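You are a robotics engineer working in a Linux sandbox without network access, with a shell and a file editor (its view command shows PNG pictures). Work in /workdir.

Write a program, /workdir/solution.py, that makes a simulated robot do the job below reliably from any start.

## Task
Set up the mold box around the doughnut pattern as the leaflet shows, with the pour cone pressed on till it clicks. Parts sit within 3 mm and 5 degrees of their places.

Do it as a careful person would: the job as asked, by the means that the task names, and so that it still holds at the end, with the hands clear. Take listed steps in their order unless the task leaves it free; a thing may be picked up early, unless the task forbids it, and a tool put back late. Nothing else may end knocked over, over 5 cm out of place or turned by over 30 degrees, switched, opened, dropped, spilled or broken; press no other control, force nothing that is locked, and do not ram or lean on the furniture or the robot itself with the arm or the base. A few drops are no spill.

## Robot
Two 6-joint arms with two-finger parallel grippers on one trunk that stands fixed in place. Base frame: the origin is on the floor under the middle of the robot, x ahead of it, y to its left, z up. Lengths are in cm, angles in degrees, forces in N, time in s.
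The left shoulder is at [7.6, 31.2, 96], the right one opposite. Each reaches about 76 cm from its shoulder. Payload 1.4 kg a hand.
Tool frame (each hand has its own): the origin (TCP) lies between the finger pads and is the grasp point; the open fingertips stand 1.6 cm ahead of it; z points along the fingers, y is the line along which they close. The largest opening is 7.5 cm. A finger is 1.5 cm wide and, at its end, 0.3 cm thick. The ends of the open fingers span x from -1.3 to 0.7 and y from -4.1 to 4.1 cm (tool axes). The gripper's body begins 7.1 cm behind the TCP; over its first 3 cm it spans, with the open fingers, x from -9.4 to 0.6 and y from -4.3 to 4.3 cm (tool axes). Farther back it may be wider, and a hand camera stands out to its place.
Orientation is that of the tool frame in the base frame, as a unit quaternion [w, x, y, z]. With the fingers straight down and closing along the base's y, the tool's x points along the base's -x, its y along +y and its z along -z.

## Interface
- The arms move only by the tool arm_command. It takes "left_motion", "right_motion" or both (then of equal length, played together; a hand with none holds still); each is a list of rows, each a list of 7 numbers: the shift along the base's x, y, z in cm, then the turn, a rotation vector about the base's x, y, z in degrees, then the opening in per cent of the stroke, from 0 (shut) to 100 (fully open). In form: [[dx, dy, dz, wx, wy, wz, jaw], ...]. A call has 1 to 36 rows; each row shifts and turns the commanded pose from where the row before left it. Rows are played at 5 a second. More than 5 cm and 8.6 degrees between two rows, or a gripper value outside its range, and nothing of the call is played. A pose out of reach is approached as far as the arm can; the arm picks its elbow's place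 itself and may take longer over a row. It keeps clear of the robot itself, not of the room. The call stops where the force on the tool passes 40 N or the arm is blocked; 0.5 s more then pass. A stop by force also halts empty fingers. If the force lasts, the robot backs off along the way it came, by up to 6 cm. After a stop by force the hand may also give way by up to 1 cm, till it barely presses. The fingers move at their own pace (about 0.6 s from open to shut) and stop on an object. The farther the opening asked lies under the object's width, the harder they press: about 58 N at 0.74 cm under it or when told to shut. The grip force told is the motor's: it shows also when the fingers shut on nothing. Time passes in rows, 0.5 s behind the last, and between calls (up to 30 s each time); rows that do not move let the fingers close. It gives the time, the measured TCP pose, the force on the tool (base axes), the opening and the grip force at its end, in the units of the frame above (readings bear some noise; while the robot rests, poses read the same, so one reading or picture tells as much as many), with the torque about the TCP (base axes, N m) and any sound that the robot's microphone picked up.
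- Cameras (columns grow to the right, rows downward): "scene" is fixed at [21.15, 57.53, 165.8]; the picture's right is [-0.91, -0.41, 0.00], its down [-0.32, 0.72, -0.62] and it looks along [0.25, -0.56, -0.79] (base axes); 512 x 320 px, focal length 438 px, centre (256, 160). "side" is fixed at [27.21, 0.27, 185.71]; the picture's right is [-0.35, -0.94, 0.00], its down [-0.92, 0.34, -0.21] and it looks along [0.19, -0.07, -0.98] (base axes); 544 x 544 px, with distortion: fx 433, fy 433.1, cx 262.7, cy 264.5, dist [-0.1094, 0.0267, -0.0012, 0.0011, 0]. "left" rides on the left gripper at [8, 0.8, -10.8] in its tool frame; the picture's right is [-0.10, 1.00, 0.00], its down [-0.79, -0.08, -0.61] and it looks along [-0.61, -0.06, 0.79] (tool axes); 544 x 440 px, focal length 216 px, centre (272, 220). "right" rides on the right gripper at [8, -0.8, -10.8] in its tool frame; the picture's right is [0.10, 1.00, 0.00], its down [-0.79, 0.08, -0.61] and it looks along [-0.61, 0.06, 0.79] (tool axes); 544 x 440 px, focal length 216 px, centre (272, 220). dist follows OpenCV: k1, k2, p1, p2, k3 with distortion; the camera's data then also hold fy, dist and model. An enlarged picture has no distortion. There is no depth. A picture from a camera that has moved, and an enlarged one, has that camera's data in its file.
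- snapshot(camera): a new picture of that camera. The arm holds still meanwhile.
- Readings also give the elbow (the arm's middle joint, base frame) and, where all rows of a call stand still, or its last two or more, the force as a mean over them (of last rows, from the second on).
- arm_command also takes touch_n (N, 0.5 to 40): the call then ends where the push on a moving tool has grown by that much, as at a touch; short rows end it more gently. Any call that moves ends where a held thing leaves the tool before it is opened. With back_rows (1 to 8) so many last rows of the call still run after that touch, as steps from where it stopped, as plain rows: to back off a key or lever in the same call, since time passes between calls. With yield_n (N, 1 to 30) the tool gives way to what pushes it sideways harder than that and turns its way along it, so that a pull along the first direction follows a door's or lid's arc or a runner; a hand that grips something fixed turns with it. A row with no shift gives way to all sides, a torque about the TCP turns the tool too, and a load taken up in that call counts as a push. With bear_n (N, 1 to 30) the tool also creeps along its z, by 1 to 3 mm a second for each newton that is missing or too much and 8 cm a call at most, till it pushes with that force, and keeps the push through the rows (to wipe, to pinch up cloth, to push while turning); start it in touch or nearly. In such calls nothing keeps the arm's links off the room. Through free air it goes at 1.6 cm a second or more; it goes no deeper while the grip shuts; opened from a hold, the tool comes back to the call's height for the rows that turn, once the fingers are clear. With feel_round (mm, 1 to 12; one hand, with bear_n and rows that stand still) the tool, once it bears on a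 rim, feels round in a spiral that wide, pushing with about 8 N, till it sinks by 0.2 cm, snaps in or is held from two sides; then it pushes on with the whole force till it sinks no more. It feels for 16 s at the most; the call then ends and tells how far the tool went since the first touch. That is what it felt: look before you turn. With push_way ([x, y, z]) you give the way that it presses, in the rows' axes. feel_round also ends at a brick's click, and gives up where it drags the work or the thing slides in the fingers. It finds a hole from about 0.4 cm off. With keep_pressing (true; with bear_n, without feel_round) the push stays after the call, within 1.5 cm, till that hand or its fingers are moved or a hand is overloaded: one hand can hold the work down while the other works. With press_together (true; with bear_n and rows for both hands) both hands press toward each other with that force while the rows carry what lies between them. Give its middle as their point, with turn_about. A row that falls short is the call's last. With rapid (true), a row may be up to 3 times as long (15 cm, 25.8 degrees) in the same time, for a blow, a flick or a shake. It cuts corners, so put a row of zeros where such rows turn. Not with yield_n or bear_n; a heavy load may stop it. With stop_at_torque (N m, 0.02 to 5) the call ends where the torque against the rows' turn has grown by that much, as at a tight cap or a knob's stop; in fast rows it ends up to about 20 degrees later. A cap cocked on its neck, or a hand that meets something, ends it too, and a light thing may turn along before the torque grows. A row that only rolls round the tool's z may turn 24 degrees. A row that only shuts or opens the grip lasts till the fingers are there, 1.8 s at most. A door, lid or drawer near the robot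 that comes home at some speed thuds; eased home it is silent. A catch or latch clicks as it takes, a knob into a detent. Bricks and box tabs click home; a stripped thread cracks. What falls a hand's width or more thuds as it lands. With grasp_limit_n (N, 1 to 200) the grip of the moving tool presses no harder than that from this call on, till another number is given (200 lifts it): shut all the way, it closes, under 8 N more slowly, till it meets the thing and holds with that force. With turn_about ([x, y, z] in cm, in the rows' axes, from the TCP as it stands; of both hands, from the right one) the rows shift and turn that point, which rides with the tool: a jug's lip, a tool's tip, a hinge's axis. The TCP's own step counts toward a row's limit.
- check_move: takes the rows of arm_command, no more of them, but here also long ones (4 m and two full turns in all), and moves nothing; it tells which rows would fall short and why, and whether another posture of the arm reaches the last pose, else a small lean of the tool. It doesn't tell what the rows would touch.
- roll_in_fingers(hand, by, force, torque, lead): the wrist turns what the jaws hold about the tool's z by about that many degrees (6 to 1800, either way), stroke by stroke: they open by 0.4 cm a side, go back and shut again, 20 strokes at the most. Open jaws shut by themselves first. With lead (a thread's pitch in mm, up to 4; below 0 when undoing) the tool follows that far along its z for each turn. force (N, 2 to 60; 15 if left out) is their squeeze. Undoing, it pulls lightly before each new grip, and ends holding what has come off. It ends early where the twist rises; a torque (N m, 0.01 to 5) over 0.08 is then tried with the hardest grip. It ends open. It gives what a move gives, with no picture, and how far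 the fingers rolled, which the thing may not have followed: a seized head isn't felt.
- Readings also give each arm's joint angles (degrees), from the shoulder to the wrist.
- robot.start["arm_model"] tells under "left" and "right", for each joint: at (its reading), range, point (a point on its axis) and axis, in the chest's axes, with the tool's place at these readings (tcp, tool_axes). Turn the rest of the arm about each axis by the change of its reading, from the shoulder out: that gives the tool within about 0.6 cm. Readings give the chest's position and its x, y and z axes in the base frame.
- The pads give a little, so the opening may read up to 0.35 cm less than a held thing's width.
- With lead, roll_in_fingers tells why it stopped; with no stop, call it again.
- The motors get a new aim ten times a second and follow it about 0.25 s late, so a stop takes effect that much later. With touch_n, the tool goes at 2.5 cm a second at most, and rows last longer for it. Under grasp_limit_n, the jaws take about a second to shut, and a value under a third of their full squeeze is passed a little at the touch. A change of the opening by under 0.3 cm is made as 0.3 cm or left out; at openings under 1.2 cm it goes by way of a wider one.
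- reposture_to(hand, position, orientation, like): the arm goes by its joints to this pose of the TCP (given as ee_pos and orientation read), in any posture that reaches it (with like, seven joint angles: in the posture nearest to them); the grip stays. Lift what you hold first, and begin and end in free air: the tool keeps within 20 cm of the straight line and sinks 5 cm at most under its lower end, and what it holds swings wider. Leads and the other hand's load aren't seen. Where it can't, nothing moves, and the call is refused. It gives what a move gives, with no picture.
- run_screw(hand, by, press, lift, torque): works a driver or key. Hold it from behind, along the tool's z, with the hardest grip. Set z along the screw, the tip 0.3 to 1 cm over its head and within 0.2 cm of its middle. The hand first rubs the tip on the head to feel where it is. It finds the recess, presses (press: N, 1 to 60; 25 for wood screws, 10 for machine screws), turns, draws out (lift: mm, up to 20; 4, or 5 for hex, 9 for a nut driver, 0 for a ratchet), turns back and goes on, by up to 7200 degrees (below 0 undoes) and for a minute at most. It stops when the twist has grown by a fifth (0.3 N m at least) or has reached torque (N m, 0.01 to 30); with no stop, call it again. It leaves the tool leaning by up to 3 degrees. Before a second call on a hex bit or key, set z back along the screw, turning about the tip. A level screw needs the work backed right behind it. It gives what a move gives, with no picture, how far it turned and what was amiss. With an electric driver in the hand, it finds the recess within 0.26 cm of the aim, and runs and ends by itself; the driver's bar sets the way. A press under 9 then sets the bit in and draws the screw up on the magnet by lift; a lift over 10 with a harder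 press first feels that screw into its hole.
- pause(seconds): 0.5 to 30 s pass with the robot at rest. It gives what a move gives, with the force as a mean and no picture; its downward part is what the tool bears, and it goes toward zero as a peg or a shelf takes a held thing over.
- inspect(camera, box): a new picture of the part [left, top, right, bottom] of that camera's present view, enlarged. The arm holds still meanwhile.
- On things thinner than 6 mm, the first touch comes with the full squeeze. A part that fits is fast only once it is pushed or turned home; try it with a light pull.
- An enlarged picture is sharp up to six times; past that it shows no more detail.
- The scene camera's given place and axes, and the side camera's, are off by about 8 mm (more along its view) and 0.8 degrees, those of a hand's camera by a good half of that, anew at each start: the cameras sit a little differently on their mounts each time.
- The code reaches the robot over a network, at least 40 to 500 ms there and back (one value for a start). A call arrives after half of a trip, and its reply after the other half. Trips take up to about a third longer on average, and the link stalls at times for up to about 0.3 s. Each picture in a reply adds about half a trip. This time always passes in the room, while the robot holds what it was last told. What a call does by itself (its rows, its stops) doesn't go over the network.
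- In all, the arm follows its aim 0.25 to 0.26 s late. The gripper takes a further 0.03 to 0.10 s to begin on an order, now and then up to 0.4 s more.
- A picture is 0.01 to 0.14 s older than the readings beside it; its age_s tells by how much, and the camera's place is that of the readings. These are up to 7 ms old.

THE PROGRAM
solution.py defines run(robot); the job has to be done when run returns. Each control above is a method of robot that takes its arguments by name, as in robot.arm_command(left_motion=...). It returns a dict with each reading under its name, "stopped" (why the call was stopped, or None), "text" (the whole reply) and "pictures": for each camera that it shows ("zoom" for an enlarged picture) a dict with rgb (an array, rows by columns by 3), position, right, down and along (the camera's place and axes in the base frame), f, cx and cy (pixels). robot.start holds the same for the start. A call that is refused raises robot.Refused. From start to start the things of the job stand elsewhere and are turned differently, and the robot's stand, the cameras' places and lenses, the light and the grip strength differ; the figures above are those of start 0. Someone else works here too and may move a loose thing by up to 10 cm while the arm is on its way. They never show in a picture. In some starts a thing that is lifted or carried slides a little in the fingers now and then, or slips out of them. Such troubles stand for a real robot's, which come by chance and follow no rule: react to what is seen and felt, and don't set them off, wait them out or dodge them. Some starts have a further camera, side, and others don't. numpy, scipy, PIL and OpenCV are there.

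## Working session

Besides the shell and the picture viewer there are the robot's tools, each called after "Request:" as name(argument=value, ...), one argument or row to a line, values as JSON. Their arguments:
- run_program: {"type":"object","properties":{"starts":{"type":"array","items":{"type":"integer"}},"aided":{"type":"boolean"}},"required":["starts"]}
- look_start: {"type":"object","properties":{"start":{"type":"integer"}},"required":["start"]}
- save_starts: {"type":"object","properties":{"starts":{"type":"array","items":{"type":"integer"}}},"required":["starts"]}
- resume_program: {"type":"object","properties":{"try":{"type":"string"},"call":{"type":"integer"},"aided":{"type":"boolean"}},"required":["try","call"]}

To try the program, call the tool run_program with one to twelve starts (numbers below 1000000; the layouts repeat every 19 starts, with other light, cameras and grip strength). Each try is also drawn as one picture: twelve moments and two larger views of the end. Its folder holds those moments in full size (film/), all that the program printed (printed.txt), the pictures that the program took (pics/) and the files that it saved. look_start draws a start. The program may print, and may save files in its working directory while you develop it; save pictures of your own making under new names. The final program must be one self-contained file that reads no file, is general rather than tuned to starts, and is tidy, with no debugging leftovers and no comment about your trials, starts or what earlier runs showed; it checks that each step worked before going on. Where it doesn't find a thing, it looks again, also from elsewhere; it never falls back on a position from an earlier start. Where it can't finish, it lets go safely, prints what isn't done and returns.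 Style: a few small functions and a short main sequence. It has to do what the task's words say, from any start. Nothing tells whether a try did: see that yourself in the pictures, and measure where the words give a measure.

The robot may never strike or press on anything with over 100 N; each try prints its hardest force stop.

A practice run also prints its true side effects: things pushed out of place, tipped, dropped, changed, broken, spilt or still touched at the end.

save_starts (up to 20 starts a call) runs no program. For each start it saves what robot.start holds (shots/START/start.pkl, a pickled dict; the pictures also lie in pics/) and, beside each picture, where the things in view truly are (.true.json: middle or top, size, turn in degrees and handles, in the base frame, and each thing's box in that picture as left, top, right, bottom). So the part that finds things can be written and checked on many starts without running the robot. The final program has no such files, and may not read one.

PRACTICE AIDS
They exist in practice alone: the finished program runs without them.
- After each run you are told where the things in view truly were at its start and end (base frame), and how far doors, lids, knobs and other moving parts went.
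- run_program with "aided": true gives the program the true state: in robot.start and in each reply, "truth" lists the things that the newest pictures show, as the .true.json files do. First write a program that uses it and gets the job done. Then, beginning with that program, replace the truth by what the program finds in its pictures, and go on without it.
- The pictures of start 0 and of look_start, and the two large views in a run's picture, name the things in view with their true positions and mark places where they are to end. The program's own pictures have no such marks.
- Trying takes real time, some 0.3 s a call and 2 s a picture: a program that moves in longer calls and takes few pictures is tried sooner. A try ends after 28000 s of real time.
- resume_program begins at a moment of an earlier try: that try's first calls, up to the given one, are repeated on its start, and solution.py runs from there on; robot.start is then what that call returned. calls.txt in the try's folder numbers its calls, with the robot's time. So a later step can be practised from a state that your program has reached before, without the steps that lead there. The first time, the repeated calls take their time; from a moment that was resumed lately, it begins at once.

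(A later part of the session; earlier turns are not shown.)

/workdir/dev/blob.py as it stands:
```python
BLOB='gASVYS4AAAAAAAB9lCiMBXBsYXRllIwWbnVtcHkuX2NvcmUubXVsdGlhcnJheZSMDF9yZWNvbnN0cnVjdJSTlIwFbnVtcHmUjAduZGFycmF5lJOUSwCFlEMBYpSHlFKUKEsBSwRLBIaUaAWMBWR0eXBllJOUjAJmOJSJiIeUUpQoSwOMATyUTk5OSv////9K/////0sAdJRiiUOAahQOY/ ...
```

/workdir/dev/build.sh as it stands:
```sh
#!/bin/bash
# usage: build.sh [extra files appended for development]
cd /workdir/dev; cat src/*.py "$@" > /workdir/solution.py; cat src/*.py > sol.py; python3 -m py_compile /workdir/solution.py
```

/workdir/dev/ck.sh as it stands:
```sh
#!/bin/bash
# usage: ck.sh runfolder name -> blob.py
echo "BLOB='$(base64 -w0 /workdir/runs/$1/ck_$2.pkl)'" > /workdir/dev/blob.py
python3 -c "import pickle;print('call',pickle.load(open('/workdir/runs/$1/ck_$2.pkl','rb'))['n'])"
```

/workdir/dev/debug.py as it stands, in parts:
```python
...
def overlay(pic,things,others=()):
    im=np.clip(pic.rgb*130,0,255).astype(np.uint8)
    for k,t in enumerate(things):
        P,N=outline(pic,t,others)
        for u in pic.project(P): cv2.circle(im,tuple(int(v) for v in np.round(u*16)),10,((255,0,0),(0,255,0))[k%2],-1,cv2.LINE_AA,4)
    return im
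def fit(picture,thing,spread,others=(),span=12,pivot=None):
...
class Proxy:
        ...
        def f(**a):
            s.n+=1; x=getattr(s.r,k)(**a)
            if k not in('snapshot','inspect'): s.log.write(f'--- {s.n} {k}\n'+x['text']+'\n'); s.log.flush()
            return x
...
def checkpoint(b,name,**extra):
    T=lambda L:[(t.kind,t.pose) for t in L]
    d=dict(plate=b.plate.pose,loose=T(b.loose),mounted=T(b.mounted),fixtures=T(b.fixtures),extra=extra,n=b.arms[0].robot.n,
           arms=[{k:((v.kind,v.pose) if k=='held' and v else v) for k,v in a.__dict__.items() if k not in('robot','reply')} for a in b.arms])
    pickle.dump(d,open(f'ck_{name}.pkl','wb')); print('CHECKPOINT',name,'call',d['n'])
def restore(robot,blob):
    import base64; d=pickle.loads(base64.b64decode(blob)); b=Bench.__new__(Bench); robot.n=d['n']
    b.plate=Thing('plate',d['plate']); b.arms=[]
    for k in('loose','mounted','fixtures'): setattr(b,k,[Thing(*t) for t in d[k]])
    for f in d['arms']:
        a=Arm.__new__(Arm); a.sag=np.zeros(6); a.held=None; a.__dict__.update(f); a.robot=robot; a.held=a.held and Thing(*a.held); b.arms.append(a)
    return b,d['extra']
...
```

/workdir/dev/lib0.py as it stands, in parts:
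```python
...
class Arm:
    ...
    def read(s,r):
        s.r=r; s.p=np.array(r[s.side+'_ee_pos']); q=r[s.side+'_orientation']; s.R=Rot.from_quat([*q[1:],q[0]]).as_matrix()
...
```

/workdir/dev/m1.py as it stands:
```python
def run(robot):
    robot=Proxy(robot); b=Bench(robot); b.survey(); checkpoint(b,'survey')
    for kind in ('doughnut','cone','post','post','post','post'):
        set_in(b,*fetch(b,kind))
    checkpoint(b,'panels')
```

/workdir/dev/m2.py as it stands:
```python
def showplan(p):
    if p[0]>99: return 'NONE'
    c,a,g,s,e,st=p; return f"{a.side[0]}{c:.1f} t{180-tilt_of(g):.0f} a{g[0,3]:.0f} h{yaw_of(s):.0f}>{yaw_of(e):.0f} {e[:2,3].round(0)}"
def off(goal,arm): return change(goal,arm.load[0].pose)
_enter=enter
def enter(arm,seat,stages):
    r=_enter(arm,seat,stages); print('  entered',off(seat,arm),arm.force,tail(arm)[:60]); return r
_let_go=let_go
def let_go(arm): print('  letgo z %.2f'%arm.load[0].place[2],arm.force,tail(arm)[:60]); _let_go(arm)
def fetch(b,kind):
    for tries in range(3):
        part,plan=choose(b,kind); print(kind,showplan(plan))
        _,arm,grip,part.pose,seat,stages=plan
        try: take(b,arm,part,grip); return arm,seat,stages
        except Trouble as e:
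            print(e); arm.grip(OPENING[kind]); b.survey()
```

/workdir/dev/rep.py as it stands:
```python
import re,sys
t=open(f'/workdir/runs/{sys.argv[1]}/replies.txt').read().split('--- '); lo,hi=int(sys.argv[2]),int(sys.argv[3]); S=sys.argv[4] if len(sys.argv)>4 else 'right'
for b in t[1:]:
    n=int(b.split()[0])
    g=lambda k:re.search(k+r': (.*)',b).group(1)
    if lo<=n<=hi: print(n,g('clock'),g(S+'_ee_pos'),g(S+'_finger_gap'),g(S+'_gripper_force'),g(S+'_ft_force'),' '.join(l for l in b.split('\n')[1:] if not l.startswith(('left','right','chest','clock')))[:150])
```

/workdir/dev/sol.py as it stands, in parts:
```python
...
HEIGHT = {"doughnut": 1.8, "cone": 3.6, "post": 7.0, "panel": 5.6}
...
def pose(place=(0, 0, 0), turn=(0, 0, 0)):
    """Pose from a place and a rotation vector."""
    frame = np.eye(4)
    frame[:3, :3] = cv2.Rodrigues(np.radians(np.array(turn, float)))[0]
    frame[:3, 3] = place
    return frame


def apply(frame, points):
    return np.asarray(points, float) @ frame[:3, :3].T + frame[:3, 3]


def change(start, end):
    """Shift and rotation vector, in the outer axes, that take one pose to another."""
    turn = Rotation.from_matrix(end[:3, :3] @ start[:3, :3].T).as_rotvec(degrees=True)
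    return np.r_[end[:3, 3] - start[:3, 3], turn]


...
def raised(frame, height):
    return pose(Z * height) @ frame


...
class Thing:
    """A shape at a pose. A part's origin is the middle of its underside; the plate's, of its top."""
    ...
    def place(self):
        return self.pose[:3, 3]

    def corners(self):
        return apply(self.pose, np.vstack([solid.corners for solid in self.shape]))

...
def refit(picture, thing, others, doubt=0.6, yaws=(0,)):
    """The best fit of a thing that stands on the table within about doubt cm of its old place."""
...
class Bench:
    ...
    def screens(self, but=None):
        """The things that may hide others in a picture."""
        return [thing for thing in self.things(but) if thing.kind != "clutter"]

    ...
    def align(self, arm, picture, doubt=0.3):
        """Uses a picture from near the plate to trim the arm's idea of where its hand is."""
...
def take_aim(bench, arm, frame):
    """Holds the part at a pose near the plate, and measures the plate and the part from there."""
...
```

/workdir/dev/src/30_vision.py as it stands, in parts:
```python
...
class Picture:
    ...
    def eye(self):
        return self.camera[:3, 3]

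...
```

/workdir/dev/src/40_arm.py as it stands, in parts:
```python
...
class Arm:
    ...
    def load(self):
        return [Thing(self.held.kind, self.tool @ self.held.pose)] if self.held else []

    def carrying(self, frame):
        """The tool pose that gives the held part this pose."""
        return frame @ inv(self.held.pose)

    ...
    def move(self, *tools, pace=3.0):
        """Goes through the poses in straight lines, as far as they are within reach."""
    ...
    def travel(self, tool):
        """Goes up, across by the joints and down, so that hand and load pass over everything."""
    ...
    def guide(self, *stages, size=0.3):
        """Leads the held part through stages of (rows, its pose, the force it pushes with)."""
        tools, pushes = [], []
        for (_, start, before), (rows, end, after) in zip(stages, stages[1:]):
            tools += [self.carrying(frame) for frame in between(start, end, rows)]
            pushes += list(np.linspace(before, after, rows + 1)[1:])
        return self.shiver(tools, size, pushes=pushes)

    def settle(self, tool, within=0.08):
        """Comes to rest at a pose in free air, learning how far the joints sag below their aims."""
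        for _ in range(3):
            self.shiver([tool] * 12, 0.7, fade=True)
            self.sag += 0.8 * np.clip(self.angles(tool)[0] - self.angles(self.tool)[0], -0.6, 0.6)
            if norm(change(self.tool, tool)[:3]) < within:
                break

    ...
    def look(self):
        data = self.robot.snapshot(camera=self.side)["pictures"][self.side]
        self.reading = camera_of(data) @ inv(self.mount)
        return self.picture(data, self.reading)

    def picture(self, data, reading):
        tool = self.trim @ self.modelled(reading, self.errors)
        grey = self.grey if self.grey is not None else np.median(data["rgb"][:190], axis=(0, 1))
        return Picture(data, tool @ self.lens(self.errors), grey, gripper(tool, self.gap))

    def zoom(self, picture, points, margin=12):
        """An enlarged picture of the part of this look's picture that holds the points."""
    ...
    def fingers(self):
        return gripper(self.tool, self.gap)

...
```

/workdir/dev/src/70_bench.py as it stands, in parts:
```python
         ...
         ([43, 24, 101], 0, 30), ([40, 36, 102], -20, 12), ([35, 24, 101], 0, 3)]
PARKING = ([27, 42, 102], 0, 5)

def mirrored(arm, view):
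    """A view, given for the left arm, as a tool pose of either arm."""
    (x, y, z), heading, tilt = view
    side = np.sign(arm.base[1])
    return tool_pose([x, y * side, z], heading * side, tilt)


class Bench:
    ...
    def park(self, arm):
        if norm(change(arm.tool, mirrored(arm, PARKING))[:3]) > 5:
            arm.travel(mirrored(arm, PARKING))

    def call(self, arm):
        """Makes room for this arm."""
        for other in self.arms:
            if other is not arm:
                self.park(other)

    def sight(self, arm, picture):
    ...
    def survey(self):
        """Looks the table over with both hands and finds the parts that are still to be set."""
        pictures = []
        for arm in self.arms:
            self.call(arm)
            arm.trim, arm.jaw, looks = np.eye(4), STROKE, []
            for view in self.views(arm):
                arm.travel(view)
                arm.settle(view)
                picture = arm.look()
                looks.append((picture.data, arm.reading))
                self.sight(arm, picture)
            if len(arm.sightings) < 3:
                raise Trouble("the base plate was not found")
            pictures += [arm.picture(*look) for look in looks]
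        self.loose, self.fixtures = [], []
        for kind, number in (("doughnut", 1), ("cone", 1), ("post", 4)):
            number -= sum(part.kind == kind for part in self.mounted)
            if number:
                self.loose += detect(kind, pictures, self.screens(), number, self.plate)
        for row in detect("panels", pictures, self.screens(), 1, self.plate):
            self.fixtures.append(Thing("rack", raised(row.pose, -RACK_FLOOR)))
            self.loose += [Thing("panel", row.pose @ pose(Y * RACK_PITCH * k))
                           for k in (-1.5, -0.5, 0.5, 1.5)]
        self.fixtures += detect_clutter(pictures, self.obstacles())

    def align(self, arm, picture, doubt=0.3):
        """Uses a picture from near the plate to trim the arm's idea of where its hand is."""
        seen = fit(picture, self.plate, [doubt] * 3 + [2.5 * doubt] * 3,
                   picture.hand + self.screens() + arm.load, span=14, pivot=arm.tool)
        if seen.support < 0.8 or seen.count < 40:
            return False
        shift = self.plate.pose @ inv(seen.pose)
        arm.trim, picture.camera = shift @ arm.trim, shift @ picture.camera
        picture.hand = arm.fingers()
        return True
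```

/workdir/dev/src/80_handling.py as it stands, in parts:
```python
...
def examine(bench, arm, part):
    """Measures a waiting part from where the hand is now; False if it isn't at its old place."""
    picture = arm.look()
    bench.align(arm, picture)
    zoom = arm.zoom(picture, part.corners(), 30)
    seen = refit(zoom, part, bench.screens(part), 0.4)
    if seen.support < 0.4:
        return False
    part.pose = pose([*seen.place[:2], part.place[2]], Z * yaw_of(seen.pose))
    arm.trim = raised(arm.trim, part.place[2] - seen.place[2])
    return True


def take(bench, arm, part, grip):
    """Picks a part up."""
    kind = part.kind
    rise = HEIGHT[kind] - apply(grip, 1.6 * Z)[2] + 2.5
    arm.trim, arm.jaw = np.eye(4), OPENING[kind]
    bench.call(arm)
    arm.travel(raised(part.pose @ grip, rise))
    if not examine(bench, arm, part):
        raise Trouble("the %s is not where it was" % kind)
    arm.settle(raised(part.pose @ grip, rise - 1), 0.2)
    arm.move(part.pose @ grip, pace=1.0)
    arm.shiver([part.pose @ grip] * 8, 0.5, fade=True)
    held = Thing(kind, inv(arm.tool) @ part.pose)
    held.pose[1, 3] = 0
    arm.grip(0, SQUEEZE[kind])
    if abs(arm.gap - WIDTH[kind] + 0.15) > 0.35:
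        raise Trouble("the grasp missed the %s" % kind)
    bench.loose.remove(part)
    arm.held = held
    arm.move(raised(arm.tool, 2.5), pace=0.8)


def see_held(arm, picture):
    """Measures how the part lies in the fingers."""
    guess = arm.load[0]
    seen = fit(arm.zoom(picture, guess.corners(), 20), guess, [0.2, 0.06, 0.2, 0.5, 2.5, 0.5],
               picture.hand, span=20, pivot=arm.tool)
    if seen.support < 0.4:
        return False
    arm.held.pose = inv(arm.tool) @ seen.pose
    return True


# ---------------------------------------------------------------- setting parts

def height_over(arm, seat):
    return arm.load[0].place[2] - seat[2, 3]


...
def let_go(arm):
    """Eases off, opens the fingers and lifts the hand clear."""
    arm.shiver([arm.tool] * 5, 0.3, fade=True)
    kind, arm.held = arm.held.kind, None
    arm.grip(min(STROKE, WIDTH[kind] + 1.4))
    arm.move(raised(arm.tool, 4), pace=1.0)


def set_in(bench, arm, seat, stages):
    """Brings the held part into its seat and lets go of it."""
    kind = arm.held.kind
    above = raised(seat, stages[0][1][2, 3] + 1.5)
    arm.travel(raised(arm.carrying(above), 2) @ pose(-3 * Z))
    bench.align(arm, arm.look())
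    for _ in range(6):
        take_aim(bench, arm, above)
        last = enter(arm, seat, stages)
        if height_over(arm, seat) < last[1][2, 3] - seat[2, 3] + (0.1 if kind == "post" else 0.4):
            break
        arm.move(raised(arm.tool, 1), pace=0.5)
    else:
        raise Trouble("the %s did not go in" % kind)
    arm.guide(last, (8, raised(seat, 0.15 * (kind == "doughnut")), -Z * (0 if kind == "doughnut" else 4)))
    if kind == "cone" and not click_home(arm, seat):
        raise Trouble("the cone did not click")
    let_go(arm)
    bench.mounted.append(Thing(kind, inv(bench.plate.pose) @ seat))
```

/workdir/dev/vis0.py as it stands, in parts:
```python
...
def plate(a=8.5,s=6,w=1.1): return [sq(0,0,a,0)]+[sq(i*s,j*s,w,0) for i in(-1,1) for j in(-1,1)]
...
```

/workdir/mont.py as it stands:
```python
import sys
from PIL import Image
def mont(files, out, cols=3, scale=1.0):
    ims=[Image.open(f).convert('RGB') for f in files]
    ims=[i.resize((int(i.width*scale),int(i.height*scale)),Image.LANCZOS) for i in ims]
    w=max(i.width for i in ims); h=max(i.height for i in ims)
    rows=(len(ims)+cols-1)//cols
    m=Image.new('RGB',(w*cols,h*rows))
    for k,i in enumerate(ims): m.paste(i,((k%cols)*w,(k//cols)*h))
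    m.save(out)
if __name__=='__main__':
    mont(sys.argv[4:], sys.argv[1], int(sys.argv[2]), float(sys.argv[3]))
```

View /workdir/pics/a.png

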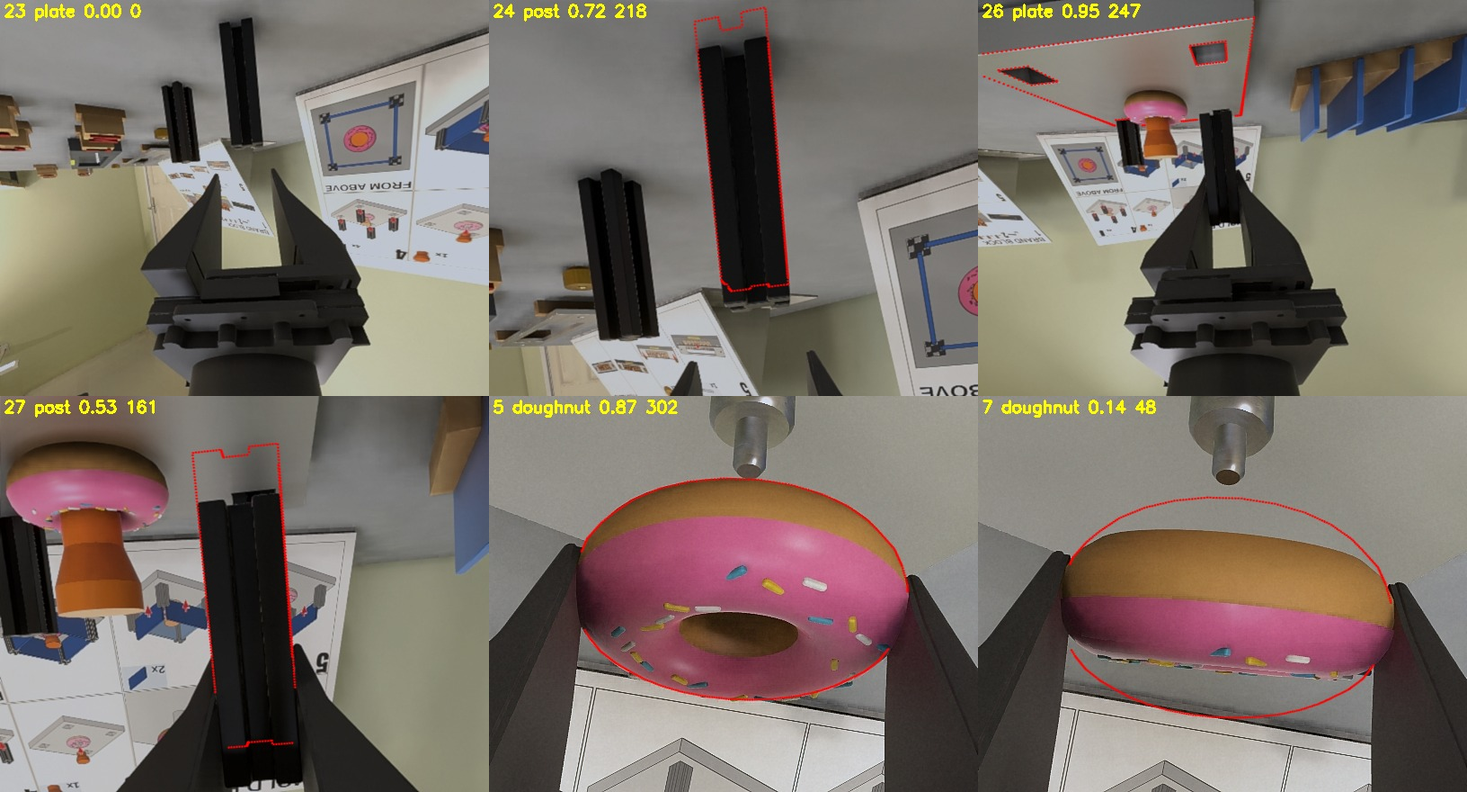

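View /workdir/pics/b.png

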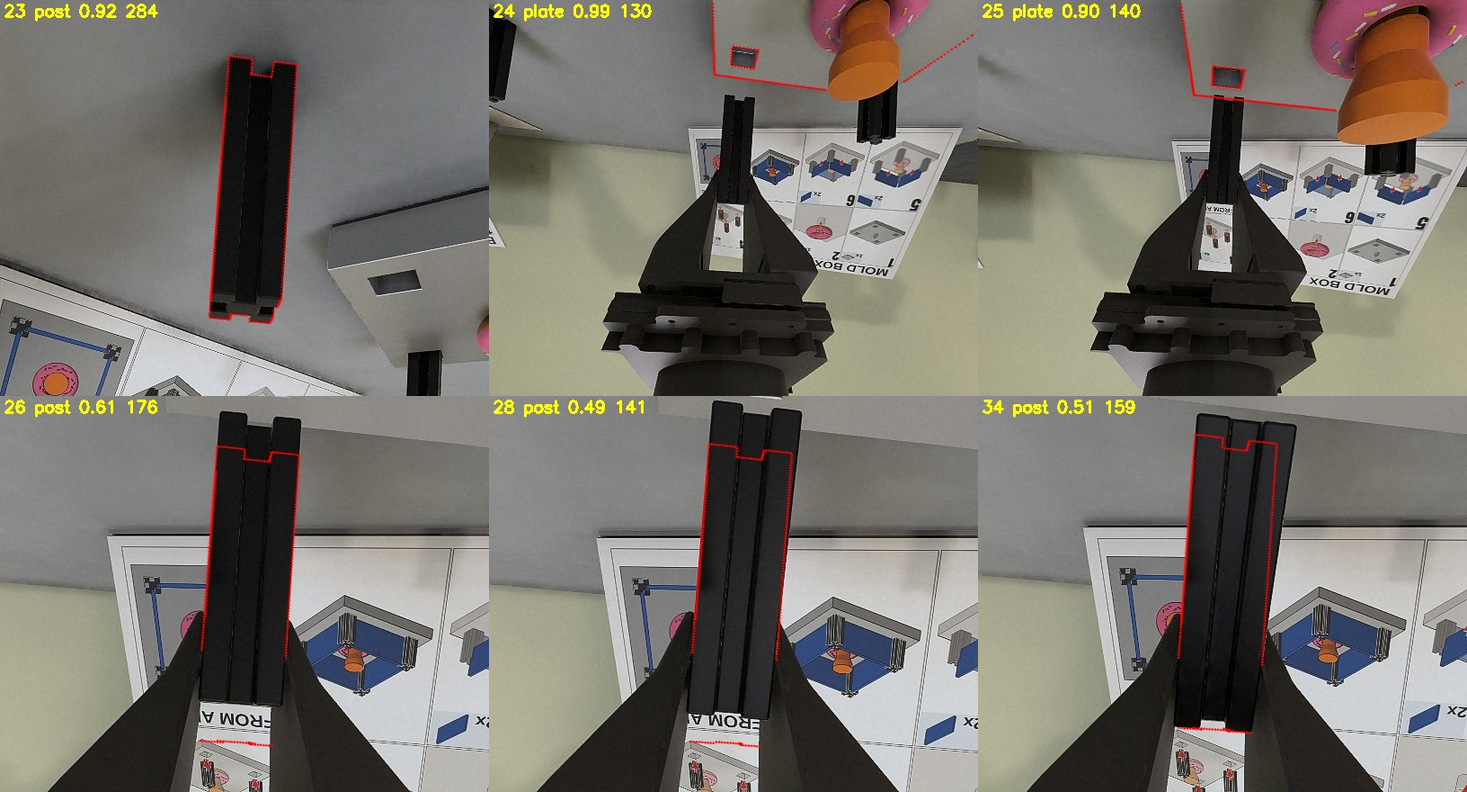

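```bash
cd /workdir/dev; python3 - <<'E'
p='src/80_handling.py'; s=open(p).read()
s=s.replace('''    zoom = arm.zoom(picture, part.corners(), 30)
    seen = refit(zoom, part, bench.screens(part), 0.4)
''','''    seen = best_fit(arm.zoom(picture, part.corners(), 35), part, [0.6, 0.6, 0.5, 0.7, 0.7, 5],
                    bench.screens(part) + picture.hand)
''')
s=s.replace('''    seen = fit(arm.zoom(picture, guess.corners(), 20), guess, [0.2, 0.06, 0.2, 0.5, 2.5, 0.5],
               picture.hand, span=20, pivot=arm.tool)
''','''    seen = best_fit(arm.zoom(picture, guess.corners(), 25), guess, [0.5, 0.06, 0.5, 0.7, 6, 0.7],
                    picture.hand, arm.tool)
''')
s=s.replace('''        if height_over(arm, seat) < last[1][2, 3] - seat[2, 3] + (0.1 if kind == "post" else 0.4):
''','''        if height_over(arm, seat) < {"doughnut": 1.6, "cone": 0.75, "post": 0.9, "panel": 5.2}[kind] \\
                and norm(arm.load[0].place[:2] - seat[:2, 3]) < 0.55:
''')
open(p,'w').write(s)
p='src/30_vision.py'; s=open(p).read()
s=s.rstrip()+'''


def best_fit(picture, thing, spread, others, pivot=None):
    """A fit that is tried with an ever wider search till nearly all of the outline is found."""
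    fits = []
    for span, share in ((16, 0.4), (40, 1), (80, 1.6)):
        fits.append(fit(picture, thing, np.multiply(spread, share), others, span, pivot))
        if fits[-1].support > 0.88:
            break
    return max(fits, key=lambda found: found.support)


'''
open(p,'w').write(s)
p='debug.py'; s=open(p).read()
s+='''
_best_fit=best_fit
def best_fit(picture,thing,spread,others,pivot=None):
    was=DBG['on']; DBG['on']=False; r=_best_fit(picture,thing,spread,others,pivot); DBG['on']=was
    DBG['n']+=1; os.makedirs('fits',exist_ok=True); name='fits/%03d_%s'%(DBG['n'],thing.kind)
    im=overlay(picture,[r],others); cv2.putText(im,'%d %s %.2f %d'%(DBG['n'],thing.kind,r.support,r.count),(4,18),0,0.6,(255,255,0),2); cv2.imwrite(name+'.jpg',im[...,::-1],[1,90])
    P=thing.pose if pivot is None else pivot; d=change(np.eye(4),inv(P)@r.pose@inv(thing.pose)@P)
    if r.support<.7 or norm(d[:3])>.35 or DBG.get('all'): print('  bfit',DBG['n'],thing.kind,'held' if pivot is not None else '','%.2f'%r.support,int(r.count),d.round(1))
    pickle.dump((picture.data,picture.camera,picture.data['rgb'][5,5]/picture.rgb[5,5],(thing.kind,thing.pose),spread,[(o.kind,o.pose) for o in others],pivot),open(name+'.pkl','wb'))
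    return r
'''
open(p,'w').write(s)
E
./build.sh debug.py m2.py m1.py; df -h /workdir | tail -1
```

```text
/dev/vda        252G  2.3G   79G   3% /
```

Request:
run_program(
  starts=[3,8],
)

```text
start 3: the program crashed; ended at 859 s after 296 calls; force stops 0; side effects: none; picture: runs/026_start3/film.png
truly, at the start (base frame, cm): doughnut pattern middle [40.2, -33.2, 74.9], turned 97.0 degrees; corner post middle [36.5, -12.5, 77.5], turned 146.0 degrees; corner post middle [50.8, -23.2, 77.5], turned 47.0 degrees; corner post middle [44.3, -13.5, 77.5], turned 179.0 degrees; corner post middle [50.4, -31.8, 77.5], turned -25.0 degrees; mold panel middle [51.7, 27.4, 77.3], turned 12.0 degrees; mold panel middle [52.4, 23.9, 77.3], turned 12.0 degrees; mold panel middle [53.2, 20.4, 77.3], turned 12.0 degrees; mold panel middle [53.9, 16.9, 77.3], turned 12.0 degrees; pour cone middle [56.8, -28.2, 75.8], turned -119.0 degrees; display sign middle [44.8, 56.2, 83.5], turned 180.0 degrees; sign rest middle [44.8, 56.5, 75.0], turned -90.0 degrees; letter a block middle [36.8, -41.0, 75.6], turned -90.0 degrees; tube lid middle [35.8, 66.0, 74.7], turned 180.0 degrees; letter m block middle [45.3, -41.0, 75.6], turned -90.0 degrees; tube lid middle [44.6, 66.0, 74.7], turned 180.0 degrees
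truly, at the end (base frame, cm): doughnut pattern middle [47.9, 0.5, 77.1], turned 149.0 degrees; corner post middle [34.7, -10.8, 75.0], turned 145.0 degrees; corner post middle [53.8, -5.5, 78.3], turned 0.0 degrees; corner post middle [41.8, 6.5, 78.3], turned -90.0 degrees; corner post middle [53.8, 6.5, 78.3], turned 0.0 degrees; mold panel middle [51.7, 27.4, 77.3], turned 12.0 degrees; mold panel middle [52.4, 23.9, 77.3], turned 12.0 degrees; mold panel middle [53.2, 20.4, 77.3], turned 12.0 degrees; mold panel middle [53.9, 16.9, 77.3], turned 12.0 degrees; pour cone middle [47.8, 0.5, 79.8], turned -79.0 degrees; mold base middle [47.8, 0.5, 76.5], turned -90.0 degrees; slotted block middle [52.8, 22.1, 74.8], turned -78.0 degrees; display sign middle [44.8, 56.2, 83.5], turned 180.0 degrees; sign rest middle [44.8, 56.5, 75.0], turned -90.0 degrees; leaflet middle [76.6, -8.6, 87.3], turned -104.0 degrees; ballast weight middle [35.8, 75.0, 75.4], turned 180.0 degrees
CHECKPOINT survey call 74
doughnut r2.1 t20 a-0 h0>41 [47. -1.]
  bfit 2 doughnut  0.94 259 [-0.2  0.2  0.4 -0.  -0.1 -0.1]
  entered [-0.28  0.04  0.41 -0.09  0.13  0.2 ] [2.3 1.4 1.9] 
  letgo z 76.48 [-4.3 -2.7  2.7] 
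cone r0.1 t20 a-0 h0>41 [47. -1.]
  bfit 7 cone  0.97 217 [-0.2  0.3 -0.1 -0.1  0.   0.1]
  entered [ 0.07  0.11  0.96  0.28 -0.45 -0.16] [-2.  -1.7  5.1] 
  entered [-0.09  0.03  0.62 -0.17  0.13 -0.04] [-4.  -3.8  0.3] 
  letgo z 77.70 [ 0.9  0.  20.6] heard: snap
post l0.4 t50 a0 h-36>-4 [53.  4.]
  bfit 14 post  0.80 253 [-0.2  0.5  0.2 -0.9  0.   3.5]
the post slipped out of the fingers
post r0.6 t50 a0 h-30>-4 [53.  4.]
  fit 15 plate 0.00 0 sw 0.0 [ 0.  0.  0.  0. -0.  0.]
  bfit 16 post  0.93 293 [-0.4 -0.2  0.  -0.5 -0.  -1.1]
  entered [-0.12 -0.16  0.16  0.19  0.94 -0.01] [ 3.3  3.8 -0.5] 
  letgo z 74.72 [-0.7  2.6  6.9] 
post r0.6 t50 a0 h46>-4 [52. -8.]
  bfit 21 post  0.94 217 [ 0.1  0.4  0.1 -0.  -0.  -2.4]
  entered [-0.26  0.23  0.24 -0.16  0.83  0.51] [ 1.  -0.3 -1.9] 
  letgo z 74.75 [-7.4 -3.2  8.8] 
post r0.6 t50 a0 h-4>86 [41.  5.]
  entered [-0.32  0.06  0.41 -0.14  0.03  0.34] [ 0.5 -0.1 -1. ] 
  letgo z 74.70 [-3.5 -2.4  3.8] 
Traceback (most recent call last):
  File "solution.py", line 1175, in run
    set_in(b,*fetch(b,kind))
              ~~~~~^^^^^^^^
  File "solution.py", line 1167, in fetch
    part,plan=choose(b,kind); print(kind,showplan(plan))
              ~~~~~~^^^^^^^^
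  File "solution.py", line 971, in choose
    raise Trouble("no %s was found" % kind)
<run_path>.Trouble: no post was found

start 8: the program ran to its end; ended at 603 s after 227 calls; force stops 0; side effects: none; picture: runs/026_start8/film.png
truly, at the start (base frame, cm): doughnut pattern middle [41.8, -28.7, 74.9], turned -129.0 degrees; corner post middle [52.7, 21.4, 77.5], turned -146.0 degrees; corner post middle [38.7, -14.9, 77.5], turned 0.0 degrees; corner post middle [61.1, -10.7, 77.5], turned 55.0 degrees; corner post middle [61.0, -22.4, 77.5], turned -153.0 degrees; mold panel middle [45.0, 29.5, 77.3], turned -22.0 degrees; mold panel middle [43.6, 26.1, 77.3], turned -22.0 degrees; mold panel middle [42.3, 22.8, 77.3], turned -22.0 degrees; mold panel middle [41.0, 19.4, 77.3], turned -22.0 degrees; pour cone middle [35.9, -8.5, 75.8], turned -140.0 degrees; letter a block middle [41.8, -36.0, 75.6], turned -90.0 degrees; display sign middle [49.8, 61.2, 83.5], turned 180.0 degrees; letter m block middle [50.3, -36.0, 75.6], turned -90.0 degrees; letter c block middle [41.8, -43.5, 75.6], turned -90.0 degrees; slotted block middle [43.0, 24.5, 74.8], turned -112.0 degrees; sign rest middle [49.8, 61.5, 75.0], turned -90.0 degrees
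truly, at the end (base frame, cm): doughnut pattern middle [52.9, 5.6, 77.1], turned -87.0 degrees; corner post middle [58.8, 11.5, 78.3], turned 180.0 degrees; corner post middle [46.8, 11.5, 78.3], turned 89.0 degrees; corner post middle [58.8, -0.5, 78.3], turned 0.0 degrees; corner post middle [46.8, -0.5, 78.3], turned -180.0 degrees; mold panel middle [45.0, 29.5, 77.3], turned -22.0 degrees; mold panel middle [43.6, 26.1, 77.3], turned -22.0 degrees; mold panel middle [42.3, 22.8, 77.3], turned -22.0 degrees; mold panel middle [41.0, 19.4, 77.3], turned -22.0 degrees; pour cone middle [52.8, 5.5, 79.8], turned -113.0 degrees; mold base middle [52.8, 5.5, 76.5], turned -90.0 degrees; slotted block middle [43.0, 24.5, 74.8], turned -112.0 degrees; letter m block middle [50.3, -36.0, 75.6], turned -90.0 degrees; letter a block middle [41.8, -36.0, 75.6], turned -90.0 degrees; display sign middle [49.8, 61.2, 83.5], turned 180.0 degrees; leaflet middle [82.7, 14.5, 87.3], turned -74.0 degrees
CHECKPOINT survey call 77
doughnut r2.9 t30 a-1 h-15>26 [54.  4.]
  bfit 2 doughnut  0.89 272 [-1.  -0.4  0.2 -0.1 -0.4 -0.2]
  entered [-0.36 -0.16  0.54 -0.41  0.38  0.25] [0.9 0.5 1.4] 
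  letgo z 76.46 [-1.9 -1.   2.3] 
cone l0.1 t20 a-0 h-60>-34 [54.  4.]
  entered [-0.03 -0.06  0.63  0.19  0.05 -0.11] [-5.   2.2  0.3] 
  letgo z 77.61 [ 2.9 -1.6 18.5] heard: snap
post l0.7 t50 a0 h31>-4 [60. 10.]
  bfit 15 post held 0.85 225 [ 0.   0.  -0.4 -0.8 -0.1 -0.6]
  entered [-0.12  0.23  0.34 -0.36  0.4   0.32] [ 4.1 -4.7 -2. ] 
  letgo z 74.84 [-4.1  0.2  9.7] 
post r0.6 t50 a0 h52>-4 [59. -2.]
  entered [-0.15 -0.3   0.1   0.23  0.58 -0.21] [2.6 2.8 1.6] 
  letgo z 74.67 [-6.  -3.3  7.1] 
post l0.6 t50 a0 h-97>-4 [48. 11.]
  fit 21 plate 0.00 0 sw 0.0 [ 0.  0.  0. -0.  0. -0.]
  bfit 22 post  0.94 287 [ 0.1  0.1  0.5  0.3 -0.1  2.5]
  entered [-0.08  0.19  0.72 -0.26  0.36  0.71] [ 3.5 -2.1 -1. ] 
  letgo z 74.87 [-3.5  1.   9. ] 
post r0.5 t50 a0 h26>-4 [47. -1.]
  entered [-0.15 -0.    0.18 -0.26  0.57  0.19] [ 1.6  2.  -0.5] 
  letgo z 74.83 [-1.5 -0.6  6.4] 
CHECKPOINT panels call 227
```

```bash
cd /workdir; n=$(grep -B14 "left the tool" runs/026_start3/replies.txt | grep -- '---' | tail -1 | cut -d' ' -f2); python3 dev/rep.py 026_start3 $((n-6)) $((n+1)) left; cd dev; ./ck.sh 026_start8 panels
cat > m6.py <<'E'
def run(robot):
    robot=Proxy(robot); b,x=restore(robot,BLOB); rng=np.random.default_rng(0); DBG['all']=True
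    arm,seat,stages=fetch(b,'panel')
    above=raised(seat,7.6)
    arm.travel(raised(arm.carrying(above), 2) @ pose(-3 * Z)); b.align(arm, arm.look())
    take_aim(b,arm,above); checkpoint(b,'panel1',seat=seat,arm=b.arms.index(arm))
    for k in range(3):
        enter(arm,seat,stages); arm.look(); arm.move(raised(arm.tool,1),pace=.5); take_aim(b,arm,above)
E
./build.sh debug.py m2.py blob.py m6.py
```

```text
1 2.9 [28.13, 42.66, 95.78] 7.51 0.0 [-0.2, -1.8, 0.7] 
call 227
```

Request:
resume_program(
  try="026_start8",
  call=227,
)

```text
start 8: the program ran to its end; ended at 714 s after 51 calls; force stops 0; side effects: mold wall2 is still touched; picture: runs/027_start8/film.png
truly, at the start (base frame, cm): doughnut pattern middle [41.8, -28.7, 74.9], turned -129.0 degrees; corner post middle [52.7, 21.4, 77.5], turned -146.0 degrees; corner post middle [38.7, -14.9, 77.5], turned 0.0 degrees; corner post middle [61.1, -10.7, 77.5], turned 55.0 degrees; corner post middle [61.0, -22.4, 77.5], turned -153.0 degrees; mold panel middle [45.0, 29.5, 77.3], turned -22.0 degrees; mold panel middle [43.6, 26.1, 77.3], turned -22.0 degrees; mold panel middle [42.3, 22.8, 77.3], turned -22.0 degrees; mold panel middle [41.0, 19.4, 77.3], turned -22.0 degrees; pour cone middle [35.9, -8.5, 75.8], turned -140.0 degrees; letter a block middle [41.8, -36.0, 75.6], turned -90.0 degrees; display sign middle [49.8, 61.2, 83.5], turned 180.0 degrees; letter m block middle [50.3, -36.0, 75.6], turned -90.0 degrees; letter c block middle [41.8, -43.5, 75.6], turned -90.0 degrees; slotted block middle [43.0, 24.5, 74.8], turned -112.0 degrees; sign rest middle [49.8, 61.5, 75.0], turned -90.0 degrees
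truly, at the end (base frame, cm): doughnut pattern middle [52.9, 5.6, 77.1], turned -87.0 degrees; corner post middle [58.8, 11.5, 78.3], turned 180.0 degrees; corner post middle [46.8, 11.5, 78.3], turned 89.0 degrees; corner post middle [58.8, -0.5, 78.3], turned 0.0 degrees; corner post middle [46.8, -0.5, 78.3], turned -180.0 degrees; mold panel middle [45.0, 29.5, 77.3], turned -22.0 degrees; mold panel middle [43.6, 26.1, 77.3], turned -22.0 degrees; mold panel middle [58.8, 5.3, 85.8], turned -87.0 degrees; mold panel middle [41.0, 19.5, 77.3], turned -22.0 degrees; pour cone middle [52.8, 5.5, 79.8], turned -113.0 degrees; mold base middle [52.8, 5.5, 76.5], turned -90.0 degrees; leaflet middle [82.7, 14.5, 87.3], turned -74.0 degrees; slotted block middle [43.0, 24.5, 74.8], turned -112.0 degrees; letter c block middle [41.8, -43.5, 75.6], turned -90.0 degrees; letter a block middle [41.8, -36.0, 75.6], turned -90.0 degrees; letter t block middle [50.3, -43.5, 75.6], turned -90.0 degrees
panel l3.3 t60 a1 h-25>-94 [60.  4.]
  fit 1 plate 0.87 53 sw 0.2 [ 0.01 -0.05 -0.07  0.07 -0.13  0.38]
  bfit 2 panel  0.76 150 [-0.1 -0.1 -0.   0.1 -0.3  0.7]
  fit 3 plate 0.95 79 sw 0.1 [-0.1   0.4   0.1  -0.72 -0.41  0.47]
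  fit 4 plate 0.96 110 sw 0.1 [ 0.07 -0.13 -0.03  0.14  0.13 -0.24]
  bfit 5 panel held 0.85 265 [ 0.3 -0.2 -1.1  2.4 -2.4  1.2]
CHECKPOINT panel1 call 244
  entered [ 0.42 -0.52  5.53 -1.6  -0.99 -0.26] [ 2.7 -0.4  5.5] 
  fit 6 plate 0.97 95 sw 0.1 [ 0.05 -0.04 -0.    0.01  0.05 -0.08]
  bfit 7 panel held 0.86 229 [-0.2 -0.1  0.2  0.2 -2.4 -0. ]
  entered [ 0.26 -0.53  5.67 -2.51 -1.12 -0.58] [5.2 0.7 7.5] 
  fit 8 plate 0.97 99 sw 0.2 [-0.07 -0.02  0.02 -0.04 -0.14 -0.02]
  bfit 9 panel held 0.90 253 [-0.  -0.   0.   0.1 -0.2 -0. ]
  entered [ 0.3  -0.57  5.62 -2.17 -1.4  -0.55] [4.8 0.4 6.8] 
  fit 10 plate 0.94 84 sw 0.1 [ 0.03 -0.   -0.01  0.01  0.06 -0.01]
  bfit 11 panel held 0.89 236 [-0.  -0.  -0.  -0.1 -0.6  0.1]
```

```bash
cd /workdir; python3 mont.py pics/a.png 3 1 runs/027_start8/fits/00{1,2,4,5,7}_*.jpg $(ls runs/027_start8/pics/*left.png | tail -2 | head -1);  grep -v -E "^(left|right|chest|clock|---)" runs/026_start3/replies.txt | sort | uniq -c; python3 dev/rep.py 026_start3 132 146 left
```

```text
      1 heard: snap
      1 stopped in row 5 (left hand): the held thing left the tool; the commanded pose is now the measured one
132 376.5 [25.09, 42.91, 102.25] 7.51 0.1 [0.8, -0.5, -0.2] 
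133 377.9 [25.09, 42.91, 102.25] 7.51 0.2 [-0.6, -0.4, -0.6] 
134 380.1 [25.09, 42.91, 102.25] 7.51 0.1 [-0.5, 0.2, -0.3] 
135 387.6 [25.09, 42.91, 102.25] 7.51 0.0 [-0.1, -0.1, -0.1] 
136 394.8 [35.35, -14.29, 85.44] 3.81 0.0 [-1.3, 1.7, 0.7] 
139 400.0 [35.61, -13.78, 84.75] 3.81 0.1 [0.6, -0.1, -1.0] 
140 403.8 [35.62, -13.92, 85.09] 3.81 0.0 [0.0, 1.5, 0.3] 
141 405.9 [35.61, -14.0, 80.71] 3.81 0.1 [0.4, -0.4, 0.8] 
142 408.8 [35.7, -14.12, 80.7] 3.81 0.1 [-0.9, 2.2, 0.3] 
143 410.2 [35.66, -14.13, 80.68] 1.92 60.2 [-1.0, 0.8, 0.7] 
144 412.1 [35.58, -14.08, 83.06] 0.0 45.6 [0.9, 0.3, -2.2] stopped in row 5 (left hand): the held thing left the tool; the commanded pose is now the measured one 
145 413.6 [35.61, -14.04, 83.02] 3.81 0.0 [-0.2, 0.3, -0.9] 
146 417.5 [39.9, 8.6, 99.44] 7.51 0.0 [-1.2, 1.6, -1.6] 
```

View /workdir/pics/a.png

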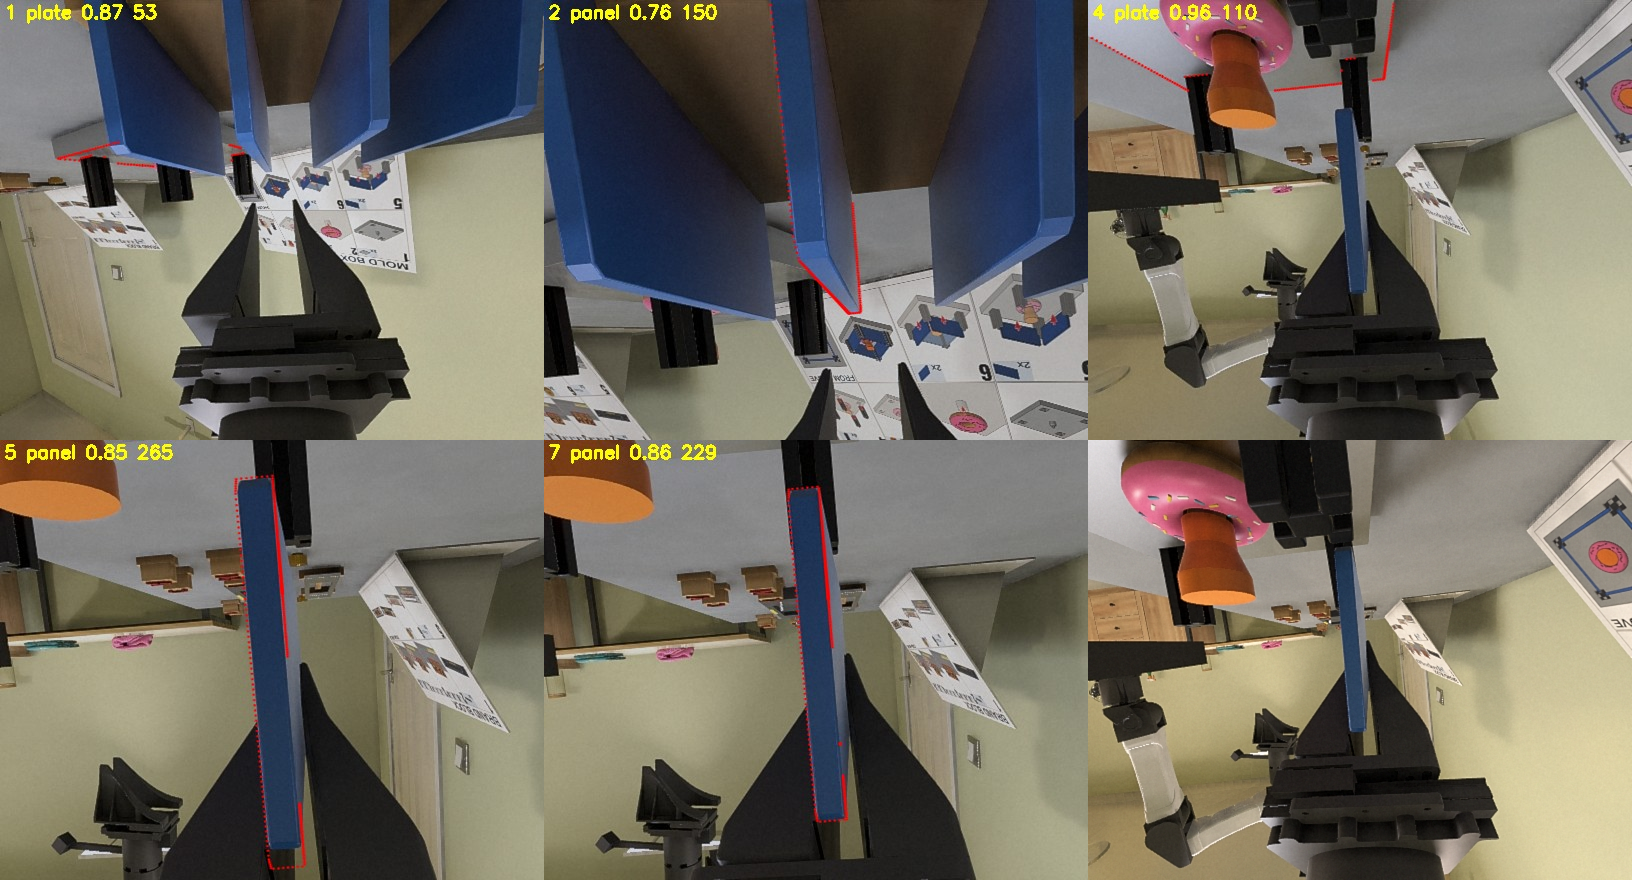

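```bash
cd /workdir/dev; python3 - <<'E'
p='src/70_bench.py'; s=open(p).read()
s=s.replace("PARKING = ([27, 42, 102], 0, 5)","PARKING = ([29, 41, 101], -55, 15)")
s=s.replace('''        if norm(change(arm.tool, mirrored(arm, PARKING))[:3]) > 5:
            arm.travel(mirrored(arm, PARKING))

    def call(self, arm):
        """Makes room for this arm."""
        for other in self.arms:
            if other is not arm:
                self.park(other)
''','''        if norm(change(arm.tool, mirrored(arm, PARKING))) > 8:
            arm.trim = np.eye(4)
            arm.travel(mirrored(arm, PARKING))

    def partner(self, arm):
        return self.arms[self.arms[0] is arm]
''').replace("self.call(arm)","self.park(self.partner(arm))")
s=s.replace('''        seen = fit(picture, self.plate, [doubt] * 3 + [2.5 * doubt] * 3,
                   picture.hand + self.screens() + arm.load, span=14, pivot=arm.tool)
''','''        span = max(8, 4 * doubt * picture.focal / norm(picture.eye - self.plate.place))
        hands = [thing for each in self.arms for thing in each.fingers() + each.load]
        seen = fit(picture, self.plate, [doubt] * 3 + [2.5 * doubt] * 3, hands + self.screens(),
                   span, arm.tool)
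''')
open(p,'w').write(s)
p='src/80_handling.py'; s=open(p).read()
s=s.replace("bench.call(arm)","bench.park(bench.partner(arm))")
s=s.replace('''# ---------------------------------------------------------------- setting parts
''','''def watch(bench, arm, thing, spread):
    """Measures a thing over the plate with the camera of the arm that stands by."""
    watcher = bench.partner(arm)
    zoom = watcher.zoom(watcher.look(), np.vstack([thing.corners(), bench.plate.corners()]), 5)
    bench.align(watcher, zoom, 0.5)
    hiding = bench.screens() + arm.fingers() + [Thing("camera", arm.tool)] + zoom.hand
    return best_fit(zoom, thing, spread, hiding, raised(thing.pose, HEIGHT[thing.kind] / 2))


def watch_held(bench, arm):
    """Measures how a panel lies in the fingers, which its own hand's camera sees only edge on."""
    seen = watch(bench, arm, arm.load[0], [0.4, 0.02, 0.4, 0.1, 4, 0.1])
    if seen.support < 0.5:
        return False
    arm.held.pose = inv(arm.tool) @ seen.pose
    return True


# ---------------------------------------------------------------- setting parts
''')
open(p,'w').write(s)
E
cat > m6.py <<'E'
def sloping(near,far,side=0):
    return pose([-5.15,side,5.6-near],Y*np.degrees(np.arcsin((far-near)/10.3)))@pose(X*5.15)
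def ends(arm,seat):
    P=apply(inv(seat)@arm.load[0].pose,[[-5.15,0,0],[5.15,0,0]]); return np.r_[5.6-P[:,2],P[:,1],P[:,0].mean()]
def run(robot):
    robot=Proxy(robot); b,x=restore(robot,BLOB); rng=np.random.default_rng(0)
    for n in range(4):
        arm,seat,stages=fetch(b,'panel')
        above=raised(seat,7.4)
        arm.travel(raised(arm.carrying(above), 2) @ pose(-3 * Z)); b.align(arm, arm.look())
        arm.move(arm.carrying(above)); arm.settle(arm.carrying(above),.15); p=arm.look(); b.align(arm,p,.12)
        h=arm.held.pose.copy(); watch_held(b,arm); print('  watch',change(np.eye(4),inv(h)@arm.held.pose))
        g=arm.load[0]; s=best_fit(arm.zoom(p,g.corners(),25),g,[.05,.1,.05,.2,.3,.2],p.hand,arm.tool); print('  own',change(np.eye(4),inv(g.pose)@s.pose)); arm.held.pose=inv(arm.tool)@s.pose
        S=lambda *a:seat@sloping(*a)
        arm.move(arm.carrying(S(-.4,-1.7))); arm.settle(arm.carrying(S(-.4,-1.7))); last=S(-.4,-1.7); base=0
        for end,hover,target in ((0,(-.35,-1.65),(.55,-.7)),(1,(1.0,-.35),(1.1,.55))):
            for side in (0,.09,-.09,.18,-.18,.27,-.27):
                arm.guide((0,last,0*Z),(4,S(*hover,side),0*Z),(3,S(*hover,side),0*Z),(6,S(*target,side),-.5*Z),(3,S(*target,side),-.5*Z),size=.4); last=S(*target,side)
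                e=ends(arm,seat); watch_held(b,arm); f=ends(arm,seat); print('  ',end,side,e,f[[0,1,4]],arm.force[2])
                if f[end]>.25: break
            else: return
        arm.guide((0,last,0*Z),(4,S(1.5,1.5,side),0*Z),(14,seat,-1*Z),(3,seat,-4*Z),size=.3); print('  ',ends(arm,seat))
        let_go(arm); b.mounted.append(Thing('panel',inv(b.plate.pose)@seat))
E
./build.sh debug.py m2.py blob.py m6.py
```

```text
(no output)
```

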